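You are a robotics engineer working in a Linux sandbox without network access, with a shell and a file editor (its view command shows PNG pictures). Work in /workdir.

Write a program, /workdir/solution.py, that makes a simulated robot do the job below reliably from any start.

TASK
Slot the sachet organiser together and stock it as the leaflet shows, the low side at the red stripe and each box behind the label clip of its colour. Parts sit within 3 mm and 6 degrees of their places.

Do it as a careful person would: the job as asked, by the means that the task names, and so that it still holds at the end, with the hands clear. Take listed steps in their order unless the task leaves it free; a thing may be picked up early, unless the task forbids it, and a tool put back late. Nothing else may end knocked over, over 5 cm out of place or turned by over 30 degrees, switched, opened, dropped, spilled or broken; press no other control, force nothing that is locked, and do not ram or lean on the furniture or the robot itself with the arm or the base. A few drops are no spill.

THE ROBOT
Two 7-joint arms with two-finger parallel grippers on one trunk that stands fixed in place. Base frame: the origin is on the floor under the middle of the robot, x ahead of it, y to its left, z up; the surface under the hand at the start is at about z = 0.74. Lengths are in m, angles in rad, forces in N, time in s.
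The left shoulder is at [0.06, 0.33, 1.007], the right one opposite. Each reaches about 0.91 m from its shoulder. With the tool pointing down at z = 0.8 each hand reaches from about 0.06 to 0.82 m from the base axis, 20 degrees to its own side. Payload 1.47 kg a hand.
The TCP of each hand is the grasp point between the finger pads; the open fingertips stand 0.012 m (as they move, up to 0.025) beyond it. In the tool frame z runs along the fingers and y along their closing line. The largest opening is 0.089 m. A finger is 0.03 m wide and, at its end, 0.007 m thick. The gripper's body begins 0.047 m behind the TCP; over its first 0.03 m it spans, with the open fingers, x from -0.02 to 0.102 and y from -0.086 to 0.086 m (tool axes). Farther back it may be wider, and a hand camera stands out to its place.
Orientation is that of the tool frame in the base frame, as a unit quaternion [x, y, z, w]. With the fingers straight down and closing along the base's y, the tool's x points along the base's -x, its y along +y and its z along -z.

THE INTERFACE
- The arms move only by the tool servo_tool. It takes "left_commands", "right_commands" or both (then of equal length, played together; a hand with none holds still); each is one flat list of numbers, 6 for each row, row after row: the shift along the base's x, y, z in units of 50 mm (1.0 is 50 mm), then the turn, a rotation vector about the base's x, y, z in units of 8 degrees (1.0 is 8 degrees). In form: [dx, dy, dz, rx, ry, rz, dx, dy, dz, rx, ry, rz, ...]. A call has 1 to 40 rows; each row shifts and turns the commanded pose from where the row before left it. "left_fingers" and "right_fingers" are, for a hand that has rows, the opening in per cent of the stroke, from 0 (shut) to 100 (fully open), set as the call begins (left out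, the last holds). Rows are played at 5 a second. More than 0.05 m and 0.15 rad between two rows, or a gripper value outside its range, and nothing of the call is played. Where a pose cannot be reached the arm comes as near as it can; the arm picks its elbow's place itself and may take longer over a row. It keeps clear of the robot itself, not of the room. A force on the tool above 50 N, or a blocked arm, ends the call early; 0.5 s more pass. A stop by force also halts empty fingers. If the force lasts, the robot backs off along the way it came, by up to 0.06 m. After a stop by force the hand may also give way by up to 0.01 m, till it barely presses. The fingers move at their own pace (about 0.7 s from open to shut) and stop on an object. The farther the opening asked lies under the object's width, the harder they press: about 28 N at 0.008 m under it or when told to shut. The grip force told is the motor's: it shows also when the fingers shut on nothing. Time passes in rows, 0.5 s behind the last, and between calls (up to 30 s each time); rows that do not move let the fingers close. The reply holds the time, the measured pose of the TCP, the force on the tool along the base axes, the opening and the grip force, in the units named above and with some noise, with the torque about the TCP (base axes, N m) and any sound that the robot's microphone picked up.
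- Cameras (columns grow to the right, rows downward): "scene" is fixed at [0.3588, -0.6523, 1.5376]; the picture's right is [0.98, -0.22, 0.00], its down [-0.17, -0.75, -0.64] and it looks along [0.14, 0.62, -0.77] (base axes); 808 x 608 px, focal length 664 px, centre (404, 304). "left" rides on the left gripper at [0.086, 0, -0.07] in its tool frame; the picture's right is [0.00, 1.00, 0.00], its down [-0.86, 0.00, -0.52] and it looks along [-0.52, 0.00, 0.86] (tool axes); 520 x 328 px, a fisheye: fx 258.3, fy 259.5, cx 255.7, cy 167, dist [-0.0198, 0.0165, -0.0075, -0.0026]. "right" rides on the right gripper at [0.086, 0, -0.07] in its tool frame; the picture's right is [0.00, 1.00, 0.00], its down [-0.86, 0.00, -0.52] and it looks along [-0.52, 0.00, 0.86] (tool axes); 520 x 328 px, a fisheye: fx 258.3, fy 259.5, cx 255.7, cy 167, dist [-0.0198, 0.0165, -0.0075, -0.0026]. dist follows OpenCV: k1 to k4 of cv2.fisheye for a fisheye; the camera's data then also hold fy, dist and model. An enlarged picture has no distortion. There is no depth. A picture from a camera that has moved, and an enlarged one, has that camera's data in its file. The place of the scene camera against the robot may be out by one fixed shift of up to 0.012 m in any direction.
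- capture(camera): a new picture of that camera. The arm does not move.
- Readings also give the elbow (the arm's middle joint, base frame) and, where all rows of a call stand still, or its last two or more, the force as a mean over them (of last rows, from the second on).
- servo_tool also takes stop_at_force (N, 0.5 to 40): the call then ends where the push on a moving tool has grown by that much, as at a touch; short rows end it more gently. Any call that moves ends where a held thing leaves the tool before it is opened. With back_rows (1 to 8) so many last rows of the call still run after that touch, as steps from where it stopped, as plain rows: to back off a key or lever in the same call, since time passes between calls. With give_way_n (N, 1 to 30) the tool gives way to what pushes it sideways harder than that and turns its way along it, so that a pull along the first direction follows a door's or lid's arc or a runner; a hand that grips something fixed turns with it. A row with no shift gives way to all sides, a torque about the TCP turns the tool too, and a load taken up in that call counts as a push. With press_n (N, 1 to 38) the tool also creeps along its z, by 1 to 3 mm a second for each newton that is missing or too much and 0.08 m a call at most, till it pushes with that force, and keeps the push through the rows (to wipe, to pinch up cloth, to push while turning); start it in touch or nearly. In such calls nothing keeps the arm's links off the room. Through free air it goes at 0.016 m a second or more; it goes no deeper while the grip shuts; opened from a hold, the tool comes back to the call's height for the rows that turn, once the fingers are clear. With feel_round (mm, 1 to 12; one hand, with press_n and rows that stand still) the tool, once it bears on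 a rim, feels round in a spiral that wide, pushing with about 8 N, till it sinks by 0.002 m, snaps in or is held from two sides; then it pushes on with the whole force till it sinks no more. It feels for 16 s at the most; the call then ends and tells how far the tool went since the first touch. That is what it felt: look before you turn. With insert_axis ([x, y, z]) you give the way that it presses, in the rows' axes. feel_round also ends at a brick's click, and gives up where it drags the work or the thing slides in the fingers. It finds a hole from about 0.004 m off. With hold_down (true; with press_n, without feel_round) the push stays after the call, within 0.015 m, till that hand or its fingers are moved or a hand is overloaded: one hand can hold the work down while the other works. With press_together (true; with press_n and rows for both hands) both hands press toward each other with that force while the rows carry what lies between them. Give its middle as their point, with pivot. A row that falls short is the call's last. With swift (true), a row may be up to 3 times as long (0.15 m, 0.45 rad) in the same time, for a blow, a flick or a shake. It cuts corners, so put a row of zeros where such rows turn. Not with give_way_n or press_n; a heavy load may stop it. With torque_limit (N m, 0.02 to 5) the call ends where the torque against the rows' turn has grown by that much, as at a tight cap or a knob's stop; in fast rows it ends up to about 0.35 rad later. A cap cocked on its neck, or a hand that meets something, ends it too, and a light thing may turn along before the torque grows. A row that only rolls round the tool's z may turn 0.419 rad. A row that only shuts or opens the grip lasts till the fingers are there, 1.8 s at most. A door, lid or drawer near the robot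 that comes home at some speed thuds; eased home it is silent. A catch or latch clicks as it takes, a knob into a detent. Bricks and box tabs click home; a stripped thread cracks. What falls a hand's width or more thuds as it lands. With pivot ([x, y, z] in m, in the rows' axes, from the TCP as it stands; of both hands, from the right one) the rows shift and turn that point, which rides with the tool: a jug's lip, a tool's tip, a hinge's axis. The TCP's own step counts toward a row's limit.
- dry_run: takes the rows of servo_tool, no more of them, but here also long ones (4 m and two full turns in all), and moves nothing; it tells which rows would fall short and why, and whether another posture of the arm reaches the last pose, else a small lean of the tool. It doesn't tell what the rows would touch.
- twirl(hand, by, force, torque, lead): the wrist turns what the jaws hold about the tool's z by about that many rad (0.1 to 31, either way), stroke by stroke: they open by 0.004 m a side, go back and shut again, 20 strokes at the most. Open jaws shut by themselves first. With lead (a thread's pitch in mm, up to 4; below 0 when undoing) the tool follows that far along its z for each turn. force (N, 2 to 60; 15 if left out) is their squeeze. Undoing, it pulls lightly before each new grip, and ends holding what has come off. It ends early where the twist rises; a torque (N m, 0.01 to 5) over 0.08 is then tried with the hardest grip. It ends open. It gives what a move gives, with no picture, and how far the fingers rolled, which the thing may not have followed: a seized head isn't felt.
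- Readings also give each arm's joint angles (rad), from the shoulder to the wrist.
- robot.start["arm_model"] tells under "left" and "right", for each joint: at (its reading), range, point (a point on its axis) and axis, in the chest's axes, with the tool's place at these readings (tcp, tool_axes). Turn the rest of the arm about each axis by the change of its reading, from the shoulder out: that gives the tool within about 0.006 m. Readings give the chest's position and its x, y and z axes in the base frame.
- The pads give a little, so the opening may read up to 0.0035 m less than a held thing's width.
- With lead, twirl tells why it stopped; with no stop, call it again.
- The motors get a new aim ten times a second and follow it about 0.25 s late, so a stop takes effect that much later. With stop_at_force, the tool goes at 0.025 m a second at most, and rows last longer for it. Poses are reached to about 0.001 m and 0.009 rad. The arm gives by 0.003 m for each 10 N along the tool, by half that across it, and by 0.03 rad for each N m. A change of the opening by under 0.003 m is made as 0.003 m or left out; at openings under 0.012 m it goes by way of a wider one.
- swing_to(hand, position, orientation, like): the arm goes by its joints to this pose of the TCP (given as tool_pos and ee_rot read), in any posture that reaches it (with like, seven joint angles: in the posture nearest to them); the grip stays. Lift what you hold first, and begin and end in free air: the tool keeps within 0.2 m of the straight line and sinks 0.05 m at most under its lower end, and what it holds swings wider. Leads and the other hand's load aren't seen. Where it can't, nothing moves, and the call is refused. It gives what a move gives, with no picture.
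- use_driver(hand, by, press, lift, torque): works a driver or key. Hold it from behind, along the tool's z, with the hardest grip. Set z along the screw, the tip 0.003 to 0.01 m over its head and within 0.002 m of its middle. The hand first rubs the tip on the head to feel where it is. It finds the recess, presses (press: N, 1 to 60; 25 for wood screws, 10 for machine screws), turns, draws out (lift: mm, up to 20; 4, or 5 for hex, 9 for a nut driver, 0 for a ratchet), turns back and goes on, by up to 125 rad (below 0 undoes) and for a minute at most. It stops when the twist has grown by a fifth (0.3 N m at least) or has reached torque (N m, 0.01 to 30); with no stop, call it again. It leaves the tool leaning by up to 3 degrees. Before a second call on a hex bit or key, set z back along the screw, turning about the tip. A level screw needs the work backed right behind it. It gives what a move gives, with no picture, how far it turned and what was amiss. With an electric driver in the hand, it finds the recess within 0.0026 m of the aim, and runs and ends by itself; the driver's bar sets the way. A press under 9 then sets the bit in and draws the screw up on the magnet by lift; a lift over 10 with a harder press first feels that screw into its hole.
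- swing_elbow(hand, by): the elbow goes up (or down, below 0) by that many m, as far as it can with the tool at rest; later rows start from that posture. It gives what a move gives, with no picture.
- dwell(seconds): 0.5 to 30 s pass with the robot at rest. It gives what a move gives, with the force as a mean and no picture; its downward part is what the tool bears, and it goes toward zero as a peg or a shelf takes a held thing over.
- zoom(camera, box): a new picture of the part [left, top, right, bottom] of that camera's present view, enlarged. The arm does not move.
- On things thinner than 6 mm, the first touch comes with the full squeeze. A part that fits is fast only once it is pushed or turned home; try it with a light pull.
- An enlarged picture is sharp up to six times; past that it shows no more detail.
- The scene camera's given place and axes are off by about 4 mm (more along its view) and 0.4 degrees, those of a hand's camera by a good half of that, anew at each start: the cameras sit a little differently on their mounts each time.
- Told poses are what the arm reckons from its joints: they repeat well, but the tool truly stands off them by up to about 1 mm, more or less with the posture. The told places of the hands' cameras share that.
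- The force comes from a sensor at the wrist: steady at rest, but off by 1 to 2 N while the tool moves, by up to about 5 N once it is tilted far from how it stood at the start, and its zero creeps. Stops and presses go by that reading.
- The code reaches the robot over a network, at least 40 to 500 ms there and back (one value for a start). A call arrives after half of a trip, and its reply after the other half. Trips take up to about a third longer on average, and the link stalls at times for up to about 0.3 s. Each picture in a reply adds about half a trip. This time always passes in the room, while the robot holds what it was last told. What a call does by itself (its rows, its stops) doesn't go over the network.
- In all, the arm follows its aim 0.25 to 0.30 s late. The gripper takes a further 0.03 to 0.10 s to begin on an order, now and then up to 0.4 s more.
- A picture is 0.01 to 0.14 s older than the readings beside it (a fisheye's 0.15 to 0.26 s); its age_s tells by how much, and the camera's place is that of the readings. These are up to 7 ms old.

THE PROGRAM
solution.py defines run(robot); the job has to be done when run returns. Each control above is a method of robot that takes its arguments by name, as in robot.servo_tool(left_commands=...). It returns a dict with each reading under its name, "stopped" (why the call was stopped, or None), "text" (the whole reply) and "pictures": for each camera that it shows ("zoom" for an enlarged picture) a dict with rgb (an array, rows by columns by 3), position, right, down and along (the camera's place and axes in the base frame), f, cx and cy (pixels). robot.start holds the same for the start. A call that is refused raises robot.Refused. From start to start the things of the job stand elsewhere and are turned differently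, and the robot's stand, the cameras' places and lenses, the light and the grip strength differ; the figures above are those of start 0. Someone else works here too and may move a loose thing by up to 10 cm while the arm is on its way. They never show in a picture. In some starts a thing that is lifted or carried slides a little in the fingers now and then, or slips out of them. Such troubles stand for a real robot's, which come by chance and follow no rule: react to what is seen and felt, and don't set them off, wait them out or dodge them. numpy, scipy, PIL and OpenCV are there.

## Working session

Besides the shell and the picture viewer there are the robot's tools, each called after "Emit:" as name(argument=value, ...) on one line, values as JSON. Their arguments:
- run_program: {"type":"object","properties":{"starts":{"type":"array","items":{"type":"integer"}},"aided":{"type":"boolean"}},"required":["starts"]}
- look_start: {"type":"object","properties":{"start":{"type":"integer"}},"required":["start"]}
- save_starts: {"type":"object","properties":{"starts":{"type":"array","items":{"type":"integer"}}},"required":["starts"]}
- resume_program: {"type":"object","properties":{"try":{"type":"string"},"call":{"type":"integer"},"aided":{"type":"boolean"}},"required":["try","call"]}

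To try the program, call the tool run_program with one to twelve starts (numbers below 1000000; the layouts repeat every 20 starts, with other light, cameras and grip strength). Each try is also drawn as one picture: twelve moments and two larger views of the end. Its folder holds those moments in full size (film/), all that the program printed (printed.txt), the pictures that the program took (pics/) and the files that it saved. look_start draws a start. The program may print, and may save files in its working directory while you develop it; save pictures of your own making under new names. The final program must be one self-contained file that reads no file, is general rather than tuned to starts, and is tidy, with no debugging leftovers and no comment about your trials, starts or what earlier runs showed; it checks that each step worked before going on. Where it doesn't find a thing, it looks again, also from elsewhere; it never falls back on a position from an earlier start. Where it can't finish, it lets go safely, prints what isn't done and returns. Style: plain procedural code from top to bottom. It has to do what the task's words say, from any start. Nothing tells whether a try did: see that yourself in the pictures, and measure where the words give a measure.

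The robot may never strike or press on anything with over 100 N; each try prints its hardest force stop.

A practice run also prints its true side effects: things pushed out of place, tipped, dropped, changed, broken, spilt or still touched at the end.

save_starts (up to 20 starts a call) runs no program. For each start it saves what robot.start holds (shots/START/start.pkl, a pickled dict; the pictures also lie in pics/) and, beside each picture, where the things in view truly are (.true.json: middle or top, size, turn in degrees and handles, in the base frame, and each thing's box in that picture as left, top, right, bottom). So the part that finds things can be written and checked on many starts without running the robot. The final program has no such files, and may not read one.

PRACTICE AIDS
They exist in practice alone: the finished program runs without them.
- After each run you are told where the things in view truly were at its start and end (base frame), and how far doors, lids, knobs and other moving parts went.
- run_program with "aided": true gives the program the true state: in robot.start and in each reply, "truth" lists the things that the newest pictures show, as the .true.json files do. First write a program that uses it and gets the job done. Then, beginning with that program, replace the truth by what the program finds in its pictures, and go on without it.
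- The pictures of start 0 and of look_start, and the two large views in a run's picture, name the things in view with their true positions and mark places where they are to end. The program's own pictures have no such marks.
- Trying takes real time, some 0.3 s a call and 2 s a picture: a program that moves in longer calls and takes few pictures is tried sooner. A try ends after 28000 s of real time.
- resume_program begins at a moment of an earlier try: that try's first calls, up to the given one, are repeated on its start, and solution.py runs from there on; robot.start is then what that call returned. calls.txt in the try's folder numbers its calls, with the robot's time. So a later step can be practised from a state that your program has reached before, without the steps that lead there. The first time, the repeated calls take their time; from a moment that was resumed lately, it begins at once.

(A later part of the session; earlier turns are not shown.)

View /workdir/pics/t.png

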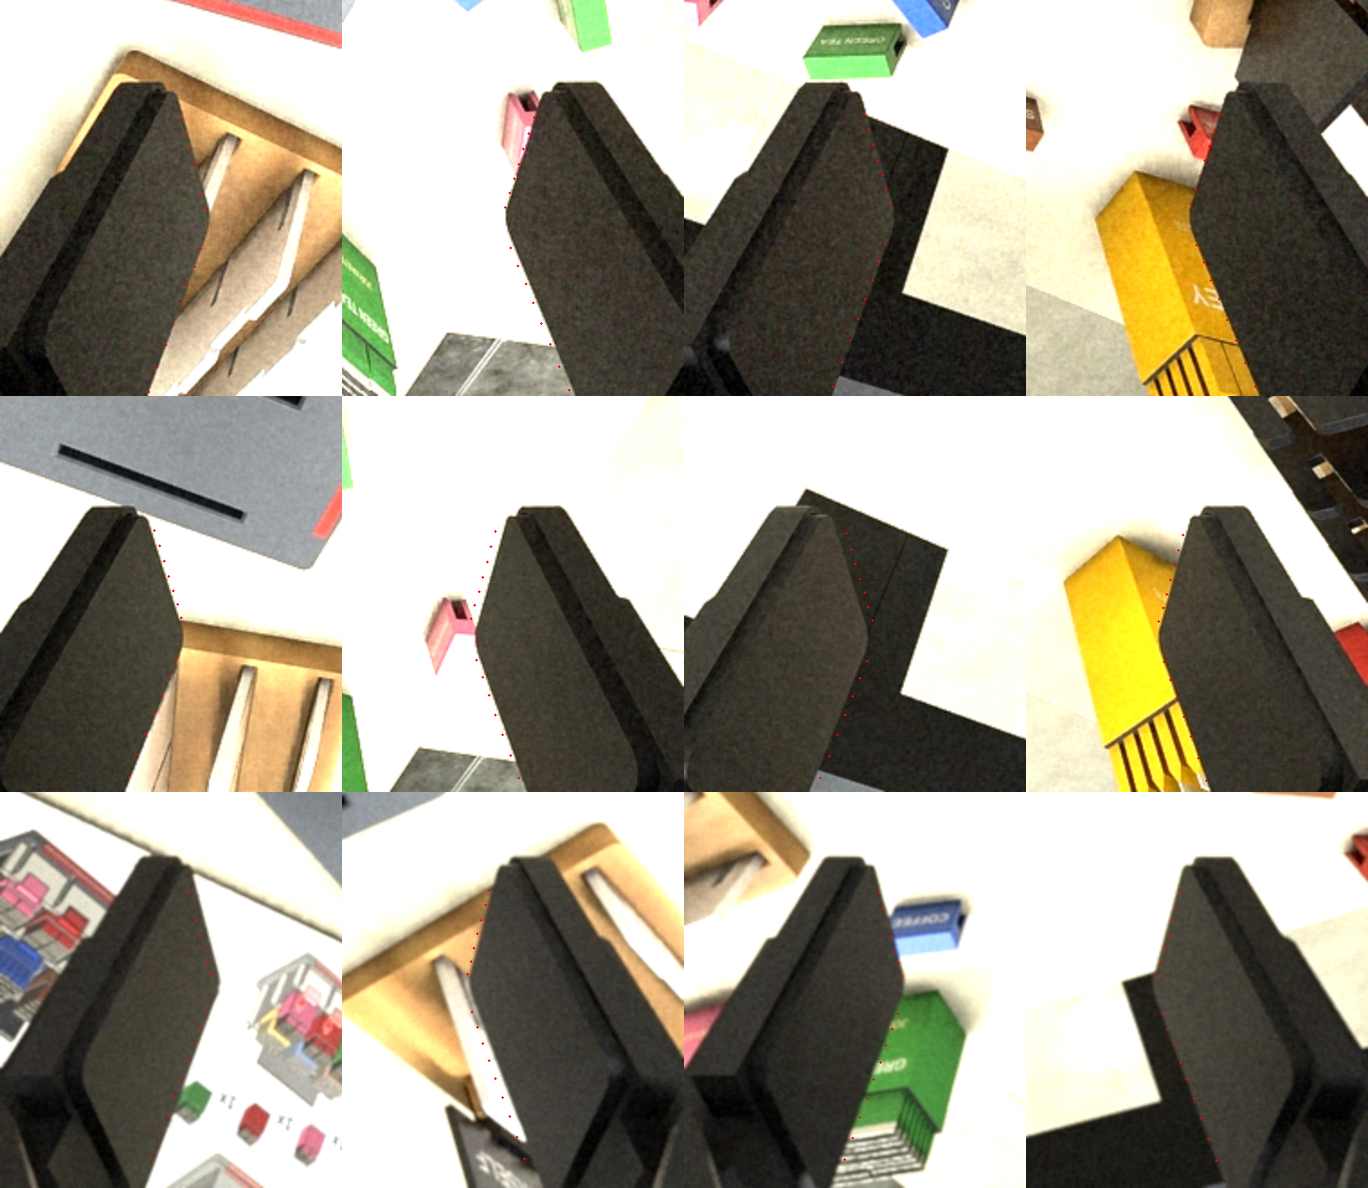

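```bash
cd /workdir && ls dev && wc -l dev/p*.py && cat dev/build.sh && cat dev/p1*.py
```

```text
basic.py
build.sh
data.py
dbg.py
meas.py
p1_shapes.py
p2_arms.py
p3_plans.py
p4_vision.py
p5_job.py
sets.py
sum.py
t_cal.py
t_cal2.py
t_cal3.py
t_col.py
t_find.py
t_plan.py
t_true.py
tile.py
truth.py
vis.py
x1.py
x2.py
x3.py
x4.py
x5.py
  309 dev/p1_shapes.py
  172 dev/p2_arms.py
  192 dev/p3_plans.py
  334 dev/p4_vision.py
  298 dev/p5_job.py
 1305 total
#!/bin/sh
cd /workdir/dev; cat p1_shapes.py p2_arms.py p3_plans.py p4_vision.py "$@" > ../solution.py; cd ..; python3 -c "import runpy; runpy.run_path('solution.py')" && wc -l solution.py
"""Slots the sachet organiser together and stocks it, in the order of its leaflet.

Every thing is a small 3D model whose edges are fitted to pictures from the hand cameras.
Poses are 4 x 4 matrices in the robot's base frame. A model's origin is the middle of its
underside, its x runs along it and the fingers normally close along its y.
"""
from functools import cache
from itertools import product
from types import SimpleNamespace

import cv2
import numpy as np
from scipy.spatial import ConvexHull, cKDTree
from scipy.spatial.transform import Rotation

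MM = 0.001
DEG = np.pi / 180
HANDS = ("left", "right")
TABLE = 0.74


# ---------------------------------------------------------------- poses

def shift(x=0.0, y=0.0, z=0.0):
    pose = np.eye(4)
    pose[:3, 3] = x, y, z
    return pose


def turn(x=0.0, y=0.0, z=0.0):
    pose = np.eye(4)
    pose[:3, :3] = Rotation.from_rotvec([x, y, z]).as_matrix()
    return pose


def nudge(step):
    """The pose of a shift (first three numbers) and a turn (last three)."""
    return shift(*step[:3]) @ turn(*step[3:])


def difference(a, b):
    """The nudge that takes pose a to pose b, in a's own axes."""
    between = inverse(a) @ b
    return np.r_[between[:3, 3], Rotation.from_matrix(between[:3, :3]).as_rotvec()]


def distance(a, b):
    return np.linalg.norm(a[:3, 3] - b[:3, 3])


def near(a, b, reach, degrees):
    step = difference(a, b)
    return np.linalg.norm(step[:3]) < reach and np.linalg.norm(step[3:]) < degrees * DEG


def inverse(pose):
    return np.linalg.inv(pose)


def apply(pose, points):
    return points @ pose[:3, :3].T + pose[:3, 3]


def unit(vectors):
    return vectors / np.maximum(np.linalg.norm(vectors, axis=-1, keepdims=True), 1e-12)


def heading(pose):
    return np.arctan2(pose[1, 0], pose[0, 0])


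def wrap(angle):
    return (angle + np.pi) % (2 * np.pi) - np.pi


def pointing_down(yaw, lean=0.0):
    """Fingers down with the camera on the side of yaw; a positive lean raises the camera."""
    return turn(z=yaw) @ turn(x=np.pi) @ turn(y=lean)


# ---------------------------------------------------------------- models (drawn in mm)

SLOTS_X = (-106.5, -35.5, 35.5, 106.5)
CELLS_X = (-71.0, 0.0, 71.0)
RAILS_Y = (-57.0, 0.0, 57.0)
RAIL_HEIGHTS = (50.0, 68.0, 86.0)
BASE_TOP = 14.0
TAB = 8.0
RECESS = 5.0
CLIP_SLOT, HEADER_SLOT = 13.0, 22.0


def block(x, y, z):
    return np.array([(i, j, k) for i in x for j in y for k in z], float)


def planes_of(corners):
    """The faces of a convex solid as rows (normal, offset), padded to eight; inside is negative."""
    faces = np.unique(np.round(ConvexHull(corners).equations, 6) + 0.0, axis=0)
    return np.resize(faces, (8, 4))


def model(edges, pieces, hulls):
    """Edges as closely spaced points, fine convex pieces for hiding them, rough hulls for the rest."""
    points, directions = [], []
    for a, b in np.array(edges, float):
        length = np.linalg.norm(b - a)
        count = max(2, int(length / 3))
        if length > 2.5:
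            points += [a + (b - a) * t for t in np.linspace(1.2 / length, 1 - 1.2 / length, count)]
            directions += [(b - a) / length] * count
    return SimpleNamespace(
        points=np.array(points) * MM, directions=np.array(directions),
        pieces=np.array([planes_of(piece * MM) for piece in pieces]),
        hulls=np.array([planes_of(hull * MM) for hull in hulls]),
        corners=np.concatenate(hulls) * MM)


def outline(x, y, z, corner=0.0):
    """The straight sides of a level rectangle with rounded corners."""
    return ([[(x[0] + corner, j, z), (x[1] - corner, j, z)] for j in y]
            + [[(i, y[0] + corner, z), (i, y[1] - corner, z)] for i in x])


def block_edges(corners):
    return [[corners[i], corners[i + step]] for step in (1, 2, 4) for i in range(8) if not i & step]


def prism_edges(ring, half):
    """The edges of a ring of (x, z) points drawn out along y."""
    edges = [[(x, -half, z), (x, half, z)] for x, z in ring]
    for (x0, z0), (x1, z1) in zip(ring, ring[1:] + ring[:1]):
        edges += [[(x0, y, z0), (x1, y, z1)] for y in (-half, half)]
    return np.array(edges)


def plate_model(under, over, hull):
    """A 5 mm plate between two profiles of (x, z) points, both drawn from left to right."""
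    ring = under + over[::-1]
    cuts = sorted({x for x, _ in ring})
    pieces = []
    for left, right in zip(cuts, cuts[1:]):
        pieces.append(np.array([
            (x, y, np.interp(x, *np.transpose(profile)))
            for x in (left + 0.01, right - 0.01) for y in (-2.5, 2.5) for profile in (under, over)]))
    return model(prism_edges(ring, 2.5), pieces, [np.array([(x, y, z) for x, z in hull for y in (-2.5, 2.5)], float)])


def notch(x, width, floor, rim):
    """Profile points of a notch with a 2 mm lead-in; rim gives the edge's height at an x."""
    a, b = x - width / 2, x + width / 2
    lead = 2 * np.sign(floor - rim(x))
    return [(a - 2, rim(a - 2)), (a, rim(a) + lead), (a, floor),
            (b, floor), (b, rim(b) + lead), (b + 2, rim(b + 2))]


def wall_top(x):
    return TAB + 68 + x * 18 / 57


def wall_model():
    under = [(-70, TAB), (-40, TAB), (-40, 1.5), (-38.5, 0), (38.5, 0), (40, 1.5), (40, TAB), (70, TAB)]
    over = [(-70, wall_top(-70) - 2), (-68, wall_top(-68))]
    for x, height in zip(RAILS_Y, RAIL_HEIGHTS):
        over += notch(x, 6, TAB + height / 2 - 0.5, wall_top)
    over += [(68, wall_top(68)), (70, wall_top(70) - 2)]
    return plate_model(under, over, [(-70, 0), (70, 0), (70, wall_top(68)), (-70, wall_top(-70))])


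def rail_model(height, recesses, width):
    under, over = [(-120, 2), (-118, 0)], [(-120, height - 2), (-118, height)]
    for x in SLOTS_X:
        under += notch(x, 6, height / 2 + 0.5, lambda _: 0)
    for x in recesses:
        over += notch(x, width, height - RECESS, lambda _: height)
    under += [(118, 0), (120, 2)]
    over += [(118, height), (120, height - 2)]
    return plate_model(under, over, [(-120, 0), (120, 0), (120, height), (-120, height)])


def blocks_model(*blocks):
    return model([edge for corners in blocks for edge in block_edges(corners)], blocks, blocks)


def slotted_clip_model():
    ring = [(-6, 0), (-3, 0), (-3, CLIP_SLOT), (3, CLIP_SLOT), (3, 0), (6, 0), (6, 22), (-6, 22)]
    pieces = [block((-17, 17), y, z) for y, z in (((-6, -3), (0, 22)), ((3, 6), (0, 22)), ((-6, 6), (CLIP_SLOT, 22)))]
    return model(prism_edges(ring, 17)[..., [1, 0, 2]], pieces, [block((-17, 17), (-6, 6), (0, 22))])


def box_model(body, height):
    """A carton with a block of sachets standing out of it."""
    solids = [block((-28, 28), (-20, 20), (0, body)), block((-25.5, 25.5), (-17, 17), (body, height))]
    return model(block_edges(solids[0]) + outline((-25.5, 25.5), (-17, 17), height), solids, solids)


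def board_model(length, width, height, slots, marks=()):
    """A board whose slots, given as (x, y, half length, half width), have a 1.5 mm lead-in."""
    x, y = (-length / 2, length / 2), (-width / 2, width / 2)
    edges = outline(x, y, height, 6) + list(marks)
    for (i, j, a, b), lead in product(slots, (0, 1.5)):
        edges += outline((i - a - lead, i + a + lead), (j - b - lead, j + b + lead), height - 1.5 + lead)
    return model(edges, [block(x, y, (0, height - 1.5))], [block(x, y, (0, height))])


def fingertip(opening):
    """How far the fingertips stand beyond the TCP; they move out as the fingers close."""
    return np.sqrt((55 * MM) ** 2 - (opening / 2 - 9 * MM) ** 2) - 30 * MM


@cache
def gripper_model(opening):
    """The gripper in its tool frame, for an opening in whole mm."""
    pad, tip = opening / 2, fingertip(opening * MM) / MM
    finger = [block((-16, 16), (pad, pad + 7), (tip - 42, tip)),
              block((-9, 9), (pad, pad + 13.5), (tip - 46, tip - 8)),
              block((-19, 19), (0, pad + 34), (-75, tip - 44))]
    rest = [block((-38, 38), (-52, 52), (-150, -60)), block((38, 104), (-19, 19), (-110, -56)),
            block((-50, 50), (-50, 50), (-260, -150))]
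    return blocks_model(*finger, *[corners * (1, -1, 1) for corners in finger], *rest)


def pads_model(opening):
    """The two edges of each open finger pad that stand out against the table, in the tool frame."""
    pad, tip = opening / 2 / MM, fingertip(opening) / MM
    edges = [[(-12, y, tip - 1.4), (10, y, tip - 1.4)] for y in (-pad, pad)]
    edges += [[(-14.65, y, tip - 5), (-14.65, y, tip - 32)] for y in (-pad, pad)]
    palm = [block((-19, 19), (-pad, pad), (-75, -60))]
    return model(edges, palm, palm)


MODELS = {
    "base": board_model(250, 160, BASE_TOP, [(x, 0, 2.9, 40.4) for x in SLOTS_X],
                        outline((-100, 100), (-78, -72), BASE_TOP)[1:]),
    "wall rack": board_model(110, 160, 16, [(0, y, 40.6, 3.1) for y in (-60, -20, 20, 60)]),
    "rail rack": board_model(256, 156, 16, [(0, y, 120.6, 3.1) for y in (-60, -20, 20)]),
    "wall": wall_model(),
    "low rail": rail_model(RAIL_HEIGHTS[0], CELLS_X, 35.4),
    "medium rail": rail_model(RAIL_HEIGHTS[1], CELLS_X, 35.4),
    "tall rail": rail_model(RAIL_HEIGHTS[2], (0,), 61.4),
    "header": blocks_model(block((-30, 30), (-6, 6), (0, 30)), block((-70, 70), (-2.5, 2.5), (30, 75))),
    "clip": blocks_model(block((-17, 17), (-6, 6), (0, 22))),
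    "slotted clip": slotted_clip_model(),
    "short box": box_model(55, 75),
    "tall box": box_model(81, 112),
}

# What the two racks hold, and where.
RACKS = {
    "wall rack": [(f"wall {i + 1}", "wall", shift(0, y * MM, 8 * MM)) for i, y in enumerate((60, 20, -20, -60))],
    "rail rack": [("low rail", "low rail", shift(0, -60 * MM, 4 * MM)),
                  ("medium rail", "medium rail", shift(0, -20 * MM, 4 * MM)),
                  ("tall rail", "tall rail", shift(0, 20 * MM, 4 * MM)),
                  ("header", "header", shift(0, 60 * MM, 16 * MM))],
}

# The leaflet's plan, left to right as seen from the red stripe.
FRONT_ROW = ("green", "red", "pink")
BACK_ROW = ("brown", "blue", "yellow")


def leaflet():
    """The leaflet's steps, each with the seats on the base that it fills."""
    def seat(x, y, z):
        return shift(x * MM, y * MM, (BASE_TOP + z) * MM)

    rows = list(zip((FRONT_ROW, BACK_ROW), RAILS_Y, RAIL_HEIGHTS))
    return [
        {f"slot {i + 1}": seat(x, 0, -TAB) @ turn(z=np.pi / 2) for i, x in enumerate(SLOTS_X)},
        *[{f"{size} rail": seat(0, y, 0)} for size, y in zip(("tall", "medium", "low"), RAILS_Y[::-1])],
        {f"{colour} clip": seat(x, y, height - RECESS - CLIP_SLOT)
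         for colours, y, height in rows for colour, x in zip(colours, CELLS_X)},
        {"header": seat(0, RAILS_Y[2], RAIL_HEIGHTS[2] - RECESS - HEADER_SLOT)},
        *[{f"{colour} box": seat(x, y + RAILS_Y[2] / 2, 0) for colour, x in zip(colours, CELLS_X)}
          for colours, y, _ in rows[::-1]],
    ]


STEPS = leaflet()
SEATS = {name: seat for step in STEPS for name, seat in step.items()}


def new_thing(name, kind, pose, carrier=None):
    return SimpleNamespace(name=name, kind=kind, model=MODELS[kind], pose=pose, carrier=carrier)


def placed(thing, pose):
    return SimpleNamespace(**{**vars(thing), "pose": pose})


def load_of(job, name):
    return [thing for thing in job.things.values() if thing.carrier == name]


def all_but(job, things):
    return [other for other in job.things.values() if all(other.name != thing.name for thing in things)]


def corners_of(thing):
    return apply(thing.pose, thing.model.corners)


def rests(kind):
    """The poses in which a kind of part can rest on a level top, with its middle over the origin."""
    corners = MODELS[kind].corners
    tips = [turn(), turn(x=np.pi / 2), turn(x=-np.pi / 2)] if "rail" in kind or kind in ("wall", "header") else [
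        turn(), turn(x=np.pi / 2), turn(y=np.pi / 2), turn(x=np.pi)]
    turned = [apply(tip, corners) for tip in tips]
    return [shift(*-(points.min(0) + points.max(0) * (1, 1, 0)) / (2, 2, 1)) @ tip for tip, points in zip(tips, turned)]
```

```bash
cd /workdir && cat dev/p2*.py dev/p3*.py
```

```text
# ---------------------------------------------------------------- the arms

SHOULDERS = {"left": np.array([0.06, 0.33, 1.007]), "right": np.array([0.06, -0.33, 1.007])}
SIDES = {"left": 1, "right": -1}
OTHER = {"left": "right", "right": "left"}
UPPER_ARM, UPPER_ARM_KINK = np.hypot(0.293, 0.0525), np.arctan2(0.0525, 0.293)
FOREARM, FOREARM_KINK = np.hypot(0.3425, 0.0775), np.arctan2(0.0775, 0.3425)
WRIST_OFFSET, WRIST_TO_TCP = 0.076, 0.2468
LONGEST_SPAN = 0.644
STROKE = 0.089


def dot(a, b):
    return np.sum(a * b, -1)


def angle_about(axis, a, b):
    return np.arctan2(dot(np.cross(a, b), axis), dot(a, b))


def posture(hand, tools):
    """Joint angles with the elbow on top, and the span from shoulder to wrist, for tool poses."""
    side, along = tools[..., :3, 0], tools[..., :3, 2]
    wrist = tools[..., :3, 3] - WRIST_TO_TCP * along - SHOULDERS[hand]
    forearm = unit(wrist * (1, 1, 0))
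    for _ in range(6):
        offset = unit(forearm - along * dot(forearm, along)[..., None])
        x, y, z = np.moveaxis(wrist - WRIST_OFFSET * offset, -1, 0)
        azimuth, span = np.arctan2(y, x), np.sqrt(x * x + y * y + z * z)
        bend = np.arccos(np.clip((span ** 2 - UPPER_ARM ** 2 - FOREARM ** 2) / (2 * UPPER_ARM * FOREARM), -1, 1))
        lift = (np.arctan2(np.hypot(x, y), z) - UPPER_ARM_KINK
                - np.arctan2(FOREARM * np.sin(bend), UPPER_ARM + FOREARM * np.cos(bend)))
        elbow = bend + UPPER_ARM_KINK + FOREARM_KINK
        level = np.sin(lift + elbow)
        forearm = np.stack([level * np.cos(azimuth), level * np.sin(azimuth), np.cos(lift + elbow)], -1)
    across = np.stack([-np.sin(azimuth), np.cos(azimuth), 0 * azimuth], -1)
    mirror = -SIDES[hand]
    return np.stack([mirror * azimuth, lift, 0 * lift, elbow,
                     mirror * angle_about(forearm, across, np.cross(forearm, along)),
                     np.arccos(np.clip(dot(forearm, along), -1, 1)),
                     mirror * angle_about(along, offset, side)], -1), span


def strain(hand, tools):
    """How near tool poses come to the arm's limits: 0 is easy, over 1 is out of reach."""
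    angles, span = posture(hand, tools)
    joints = np.abs(np.moveaxis(angles, -1, 0))
    limits = [(span, 0.58, LONGEST_SPAN), (span, 0.26, 0.17), (joints[0], 1.3, 2.0), (joints[4], 1.2, 2.6),
              (joints[5], 0.7, 0.3), (joints[5], 2.3, 2.8), (joints[6], 2.3, 2.9)]
    return np.max([np.maximum((value - easy) / (limit - easy), 0) for value, easy, limit in limits], 0)


def eased(hand, tool, span=0.63, most=40):
    """The pose, tipped outward about the TCP by as few degrees as bring it within the span."""
    axis = np.cross(unit((tool[:3, 3] - SHOULDERS[hand]) * (1, 1, 0)), (0, 0, 1))
    tools = np.repeat(tool[None], 21, 0)
    tools[:, :3, :3] = Rotation.from_rotvec(np.outer(np.linspace(0, most * DEG, 21), axis)).as_matrix() @ tool[:3, :3]
    return tools[np.argmin(np.maximum(posture(hand, tools)[1], span))]


def tool_pose(job, hand):
    pose = shift(*job.reply[f"{hand}_tool_pos"])
    pose[:3, :3] = Rotation.from_quat(job.reply[f"{hand}_ee_rot"]).as_matrix()
    return pose


def opening_of(job, hand):
    return job.reply[f"{hand}_width"]


def follow(job, hand, path, opening=None, force=None):
    """Goes along the poses in straight rows, or until it feels the force; tells whether it got there."""
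    rows = []
    for start, goal in zip([job.aims[hand], *path], path):
        way = goal[:3, 3] - start[:3, 3]
        twist = Rotation.from_matrix(goal[:3, :3] @ start[:3, :3].T).as_rotvec()
        count = int(max(np.linalg.norm(way) / 0.04, np.linalg.norm(twist) / 0.14)) + 1
        rows += [np.r_[way / 0.05, twist / (8 * DEG)] / count] * count
    options = {} if force is None else {"stop_at_force": force}
    if opening is not None:
        options[f"{hand}_fingers"] = float(np.clip(100 * opening / STROKE, 0, 100))
    for first in range(0, len(rows), 40):
        job.reply = job.robot.servo_tool(**{f"{hand}_commands": np.ravel(rows[first:first + 40]).tolist()}, **options)
        if job.reply["stopped"]:
            break
    arrived = not job.reply["stopped"] and distance(tool_pose(job, hand), path[-1]) < 10 * MM
    job.aims[hand] = path[-1] if arrived else tool_pose(job, hand)
    return arrived


def move(job, hand, goal, opening=None, force=None):
    return follow(job, hand, [goal], opening, force)


def set_fingers(job, hand, opening):
    move(job, hand, job.aims[hand], opening)


def press(job, hand, depth=0.0, **options):
    """Lets the tool creep down, with time enough for the depth, until it bears on something."""
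    rows = int(np.clip(8 + depth / (2.5 * MM), 8, 40))
    job.reply = job.robot.servo_tool(**{f"{hand}_commands": [0] * 6 * rows}, insert_axis=[0, 0, -1], **options)
    job.aims[hand] = tool_pose(job, hand)


def swing(job, hand, goal):
    """Goes to the goal by the joints, which also puts the elbow back on top."""
    angles = np.clip(posture(hand, goal)[0], -3.05, 3.05)
    try:
        job.reply = job.robot.swing_to(hand=hand, position=goal[:3, 3].tolist(), like=angles.tolist(),
                                       orientation=Rotation.from_matrix(goal[:3, :3]).as_quat().tolist())
    except job.robot.Refused:
        return follow(job, hand, glide(hand, job.aims[hand], goal))
    job.aims[hand] = tool_pose(job, hand) if job.reply["stopped"] else goal
    return not job.reply["stopped"]


def glide(hand, start, goal):
    """A straight path between two poses that turns the way round that the wrist allows."""
    spin = wrap(heading(goal @ inverse(start)))
    paths = []
    for angle in (spin, spin - 2 * np.pi * np.sign(spin)):
        rest = difference(start, turn(z=-angle) @ goal)[3:]
        count = int(max(distance(start, goal) / 0.035, (abs(angle) + np.linalg.norm(rest)) / 0.12)) + 1
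        path = np.array([turn(z=t * angle) @ start @ turn(*t * rest) for t in np.arange(1, count + 1) / count])
        path[:, :3, 3] = np.linspace(start[:3, 3], goal[:3, 3], count + 1)[1:]
        paths.append([eased(hand, pose) for pose in path[:-1]] + [goal])
    return min(paths, key=lambda path: np.abs(np.diff(posture(hand, np.array([start, *path]))[0][:, 6])).sum())


def skyline(job):
    """The height of the tallest thing that stands on the table."""
    return max(corners_of(thing)[:, 2].max() for thing in job.things.values() if thing.carrier not in HANDS)


def at_height(pose, z):
    return shift(z=max(z - pose[2, 3], 0)) @ pose


def rise(job, hand):
    """Takes an empty hand straight up out from between things, and on to a height for travel."""
    start, clear = job.aims[hand], skyline(job) + 0.06
    if start[2, 3] < clear - 5 * MM:
        follow(job, hand, [at_height(start, min(start[2, 3] + 0.04, clear)), eased(hand, at_height(start, clear))])


def park(job, hand):
    rest = shift(0.25, 0.62 * SIDES[hand], 1.08) @ pointing_down(SIDES[hand])
    if distance(job.aims[hand], rest) > 0.02:
        rise(job, hand)
        swing(job, hand, rest)


def go_to(job, hand, goal):
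    """Brings an empty hand over everything to the goal or above it, with the other arm out of the way."""
    park(job, OTHER[hand])
    job.hand = hand
    rise(job, hand)
    swing(job, hand, eased(hand, at_height(goal, skyline(job) + 0.06)))


def carry(job, hand, part, grip, goal):
    """Lifts the held part just over everything and brings the tool to the goal or above it."""
    hanging, floor = apply(inverse(grip), part.model.corners), skyline(job) + 0.015
    start = job.aims[hand]
    ends = [start, goal]
    for _ in range(3):
        ends = [eased(hand, shift(z=max(floor - apply(end, hanging)[:, 2].min(), 0)) @ end) for end in ends]
    straight = shift(z=min(ends[0][2, 3] - start[2, 3], 0.03)) @ start
    return follow(job, hand, [straight, ends[0], *glide(hand, *ends)])


# ---------------------------------------------------------------- choosing grips

# Grips from above: the top's height, the widths at turns of the jaws, places along the part
# and depths of the fingertips under the top, the best first.
TOP_GRIPS = {
    "wall": (wall_top(0), {0: 5}, (0, -25, 25, -40, 40), (34, 26, 18)),
    "low rail": (RAIL_HEIGHTS[0], {0: 5}, (0, -12, 12, -65, 65), (28, 20)),
    "medium rail": (RAIL_HEIGHTS[1], {0: 5}, (0, -12, 12, -65, 65), (28, 20)),
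    "tall rail": (RAIL_HEIGHTS[2], {0: 5}, (0, -12, 12, -65, 65), (32, 24)),
    "header": (75, {0: 5}, (0, -20, 20, -50, 50), (32, 22)),
    "clip": (22, {0: 12, 90: 34}, (0, -8, 8), (18, 14, 10)),
    "short box": (75, {0: 40, 90: 56}, (0, -8, 8), (24, 18, 12, 8)),
    "tall box": (112, {0: 40, 90: 56}, (0, -8, 8), (28, 22, 16, 12, 8)),
}

# Where a plate that lies flat can be taken by its edges, and how wide it is there.
EDGE_GRIPS = {"wall": {-28: 72}, "low rail": {-35: 50, 35: 50}, "medium rail": {-35: 68, 35: 68},
              "tall rail": {-12: 81, 12: 81}, "header": {-15: 75, 15: 75}}

# How far over its seat a part first meets the organiser.
ENTRY = {"wall": 8 * MM, "low rail": 50 * MM, "medium rail": 68 * MM, "tall rail": 86 * MM, "header": 30 * MM,
         "clip": 18 * MM, "short box": 72 * MM, "tall box": 90 * MM}
PLAY, LEAST_PLAY = 8 * MM, 2 * MM


def top_grips(kind):
    top, widths, places, depths = TOP_GRIPS[kind]
    for (yaw, width), x, depth, lean in product(widths.items(), places, depths, range(-40, 41, 10)):
        z = (wall_top(x) if kind == "wall" else top) - depth
        tip = turn(z=yaw * DEG) @ shift(x * MM, 0, z * MM) @ pointing_down(0, lean * DEG)
        yield tip, width, abs(x) / 15 + 2 * (depths[0] / depth - 1)


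def edge_grips(kind):
    for (x, width), side in product(EDGE_GRIPS[kind].items(), (-1, 1)):
        yield shift(x * MM, -1.3 * side * MM, width / 2 * MM) @ turn(x=side * np.pi / 2), width, 5


def corner_grips(kind):
    """Slanting grips on the corners of a block, with which it can be tipped from one face to the next."""
    height, widths = TOP_GRIPS[kind][:2]
    for (yaw, width), side, end, slant in product(widths.items(), (-1, 1), (-1, 1), np.array([30, 45, 60]) * DEG):
        sides = np.array([widths[90 - yaw], height])
        x, z = np.maximum(16 * np.array([np.cos(slant), np.sin(slant)]) + 1, sides - 24) - sides / 2
        lean = -side * (slant if end > 0 else np.pi - slant)
        yield turn(z=yaw * DEG) @ shift(side * x * MM, 0, (height / 2 + end * z) * MM) @ pointing_down(0, lean), width, 5


@cache
def grips_for(kind):
    """Ways to hold a kind of part: the tool's pose in the part's frame, the width and a cost."""
    grips = []
    for tip, width, cost in [*top_grips(kind), *(edge_grips if kind in EDGE_GRIPS else corner_grips)(kind)]:
        for flip in (0, np.pi):
            pose = tip @ turn(z=flip) @ shift(z=-fingertip(width * MM))
            grip = SimpleNamespace(pose=pose, width=width * MM, opening=min(width * MM + 2 * PLAY, STROKE), cost=cost)
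            if gap(points_of(pose, grip.opening), MODELS[kind].pieces) > MM:
                grips.append(grip)
    return grips


def points_of(tool, opening):
    return apply(tool, gripper_model(round(opening / MM)).points)


def gap(points, solids):
    """About how near the points come to any of some convex solids."""
    return min([1] + [(points @ planes[:, :3].T + planes[:, 3]).max(1).min(initial=1) for planes in solids])


def crowding(room):
    return np.inf if room < 0.5 * MM else 4 * max(1 - room / (7 * MM), 0) ** 2


def efforts(hand, tools):
    """The cost of holding the tool in each of the poses, endless where it can't or its camera hangs too low."""
    load, lean = strain(hand, tools), np.arccos(np.clip(-tools[..., 2, 2], -1, 1))
    return np.where((load < 1) & (tools[..., 2, 0] > -0.6), 2 * load ** 2 + (lean / (35 * DEG)) ** 2, np.inf)


def obstacles(job, part, pose):
    """The other things round a pose, as solids that reach down to the table."""
    solids = [planes @ inverse(thing.pose) for thing in all_but(job, [part]) for planes in thing.model.hulls
              if distance(thing.pose, pose) < 0.35]
    return [planes[planes[:, 2] > -0.5] for planes in solids]


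def room_for(tool, opening, solids):
    points = points_of(tool, opening)
    return min(points[:, 2].min() - TABLE, gap(points[points[:, 2] < TABLE + 0.16], solids))


def costs_at(job, part, pose, lift, taking):
    """For each hand and grip, the cost of going straight down by the lift to the part at a pose."""
    grips, solids = grips_for(part.kind), obstacles(job, part, pose)
    tools = pose @ np.array([grip.pose for grip in grips])
    costs = np.array([np.maximum(efforts(hand, tools), efforts(hand, shift(z=lift) @ tools)) for hand in HANDS])
    costs[:, (np.abs(tools[:, 2, 1]) > 0.5) | (tools[:, 2, 2] > -0.4)] = np.inf
    for i in np.flatnonzero(costs.min(0) < np.inf):
        crowded = crowding(room_for(tools[i], grips[i].opening, solids)) if taking else np.inf
        if crowded > 4:
            crowded = 6 * taking + crowding(room_for(tools[i], grips[i].width + 2 * LEAST_PLAY, solids))
        costs[:, i] += grips[i].cost / 2 + crowded
    return costs


def cheapest(costs):
    return np.unravel_index(np.argmin(costs), np.shape(costs))


def new_plan(part, cost, hand, grip, goal, way):
    return SimpleNamespace(part=part, cost=cost, hand=HANDS[hand], grip=grips_for(part.kind)[grip], goal=goal,
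                           way=way, choice=(hand, grip))


def directly(job, part, takes, goals, puts):
    """One hand takes the part to its seat."""
    costs = takes + puts + np.array([[0.2 * (hand != job.hand)] for hand in HANDS])
    goal, hand, grip = cheapest(costs)
    return new_plan(part, costs.min(), hand, grip, goals[goal], "directly")


def free_places(job, part):
    """The three roomiest places on the table among the things."""
    middles = np.array([thing.pose[:2, 3] for thing in job.things.values() if thing.carrier not in HANDS])
    points = GRID[::4, ::4].reshape(-1, 2)
    points = points[np.all((points > middles.min(0)) & (points < np.minimum(middles.max(0), (0.62, 1))), 1)]
    points = np.insert(points[np.abs(points[:, 1]) < 0.45], 2, TABLE + 5 * MM, 1)
    others = np.concatenate([apply(thing.pose, thing.model.points) for thing in all_but(job, [part])])
    room = cKDTree(others[:, :2]).query(points[:, :2])[0]
    room = np.minimum(room, 0.09) - 0.05 * np.abs(points[:, 1])
    places = []
    for _ in range(3):
        places.append(shift(*points[room.argmax(), :2], TABLE))
        room[np.linalg.norm(points - points[room.argmax()], axis=1) < 0.15] = 0
    return places


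def by_table(job, part, takes, puts):
    """A hand sets the part down where it can be taken better, upright or at least nearer to that."""
    plans = []
    for place, yaw, rest in product(free_places(job, part), np.arange(0, 360, 45) * DEG, rests(part.kind)):
        if rest[2, 2] > 0.9 or (part.pose[2, 2] < -0.9 and rest[2, 2] > -0.9):
            pose = place @ turn(z=yaw) @ rest
            there = costs_at(job, part, pose, 0.03, True)
            onward = min((there + puts).min(), 100)
            plans.append(new_plan(part, (takes + there).min() + onward, *cheapest(takes + there), pose, "by table"))
    return min(plans, key=lambda plan: plan.cost)


def by_hand(job, part, takes, goals, puts):
    """One hand takes the part and passes it, upright, to the other one, which takes it to its seat."""
    grips = grips_for(part.kind)
    poses = np.array([grip.pose for grip in grips])
    options = []
    for giver, x, yaw in product((0, 1), (0.36, 0.46), np.arange(0, 360, 30) * DEG):
        meeting = shift(x, 0, skyline(job) + 0.07) @ turn(z=yaw)
        tools = meeting @ poses
        wrists = tools[:, 1, 3] - 0.2 * tools[:, 1, 2]
        there = [efforts(hand, tools) + np.where(wrists * SIDES[hand] > 0.02, 0, np.inf) for hand in HANDS]
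        costs = (takes[giver] + there[giver])[:, None] + puts[:, 1 - giver].min(0) + there[1 - giver]
        options += [(costs[a, b], giver, a, b, meeting) for a, b in np.argwhere(costs < np.inf)]
    for cost, giver, a, b, meeting in sorted(options, key=lambda option: option[0]):
        if side_by_side(part.kind, a, b):
            plan = new_plan(part, cost, giver, a, meeting, "by hand")
            plan.then = new_plan(part, cost, 1 - giver, b, goals[puts[:, 1 - giver, b].argmin()], "directly")
            return plan
    return new_plan(part, np.inf, 0, 0, None, "by hand")


@cache
def side_by_side(kind, a, b):
    """Whether two hands have room for each other with these two grips on a part."""
    first, second = (grips_for(kind)[i] for i in (a, b))
    if distance(first.pose @ shift(z=-0.2), second.pose @ shift(z=-0.2)) < 0.2:
        return False
    solids = gripper_model(round(first.opening / MM)).hulls @ inverse(first.pose)
    return gap(points_of(second.pose, second.opening), solids) > 0.015


def choose(job, part, goals):
    """The best plan for bringing the part to one of the goals; its cost is endless if there is none."""
    takes = costs_at(job, part, part.pose, 0.03, True)
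    puts = np.array([costs_at(job, part, goal, ENTRY[part.kind] + 5 * MM, False) for goal in goals])
    plan = directly(job, part, takes, goals, puts)
    if plan.cost > 12 and takes.min() < np.inf and puts.min() < np.inf:
        relay = by_hand(job, part, takes, goals, puts) if part.kind in EDGE_GRIPS else by_table(job, part, takes, puts)
        relay.cost += 8
        plan = min(plan, relay, key=lambda option: option.cost)
    return plan
```

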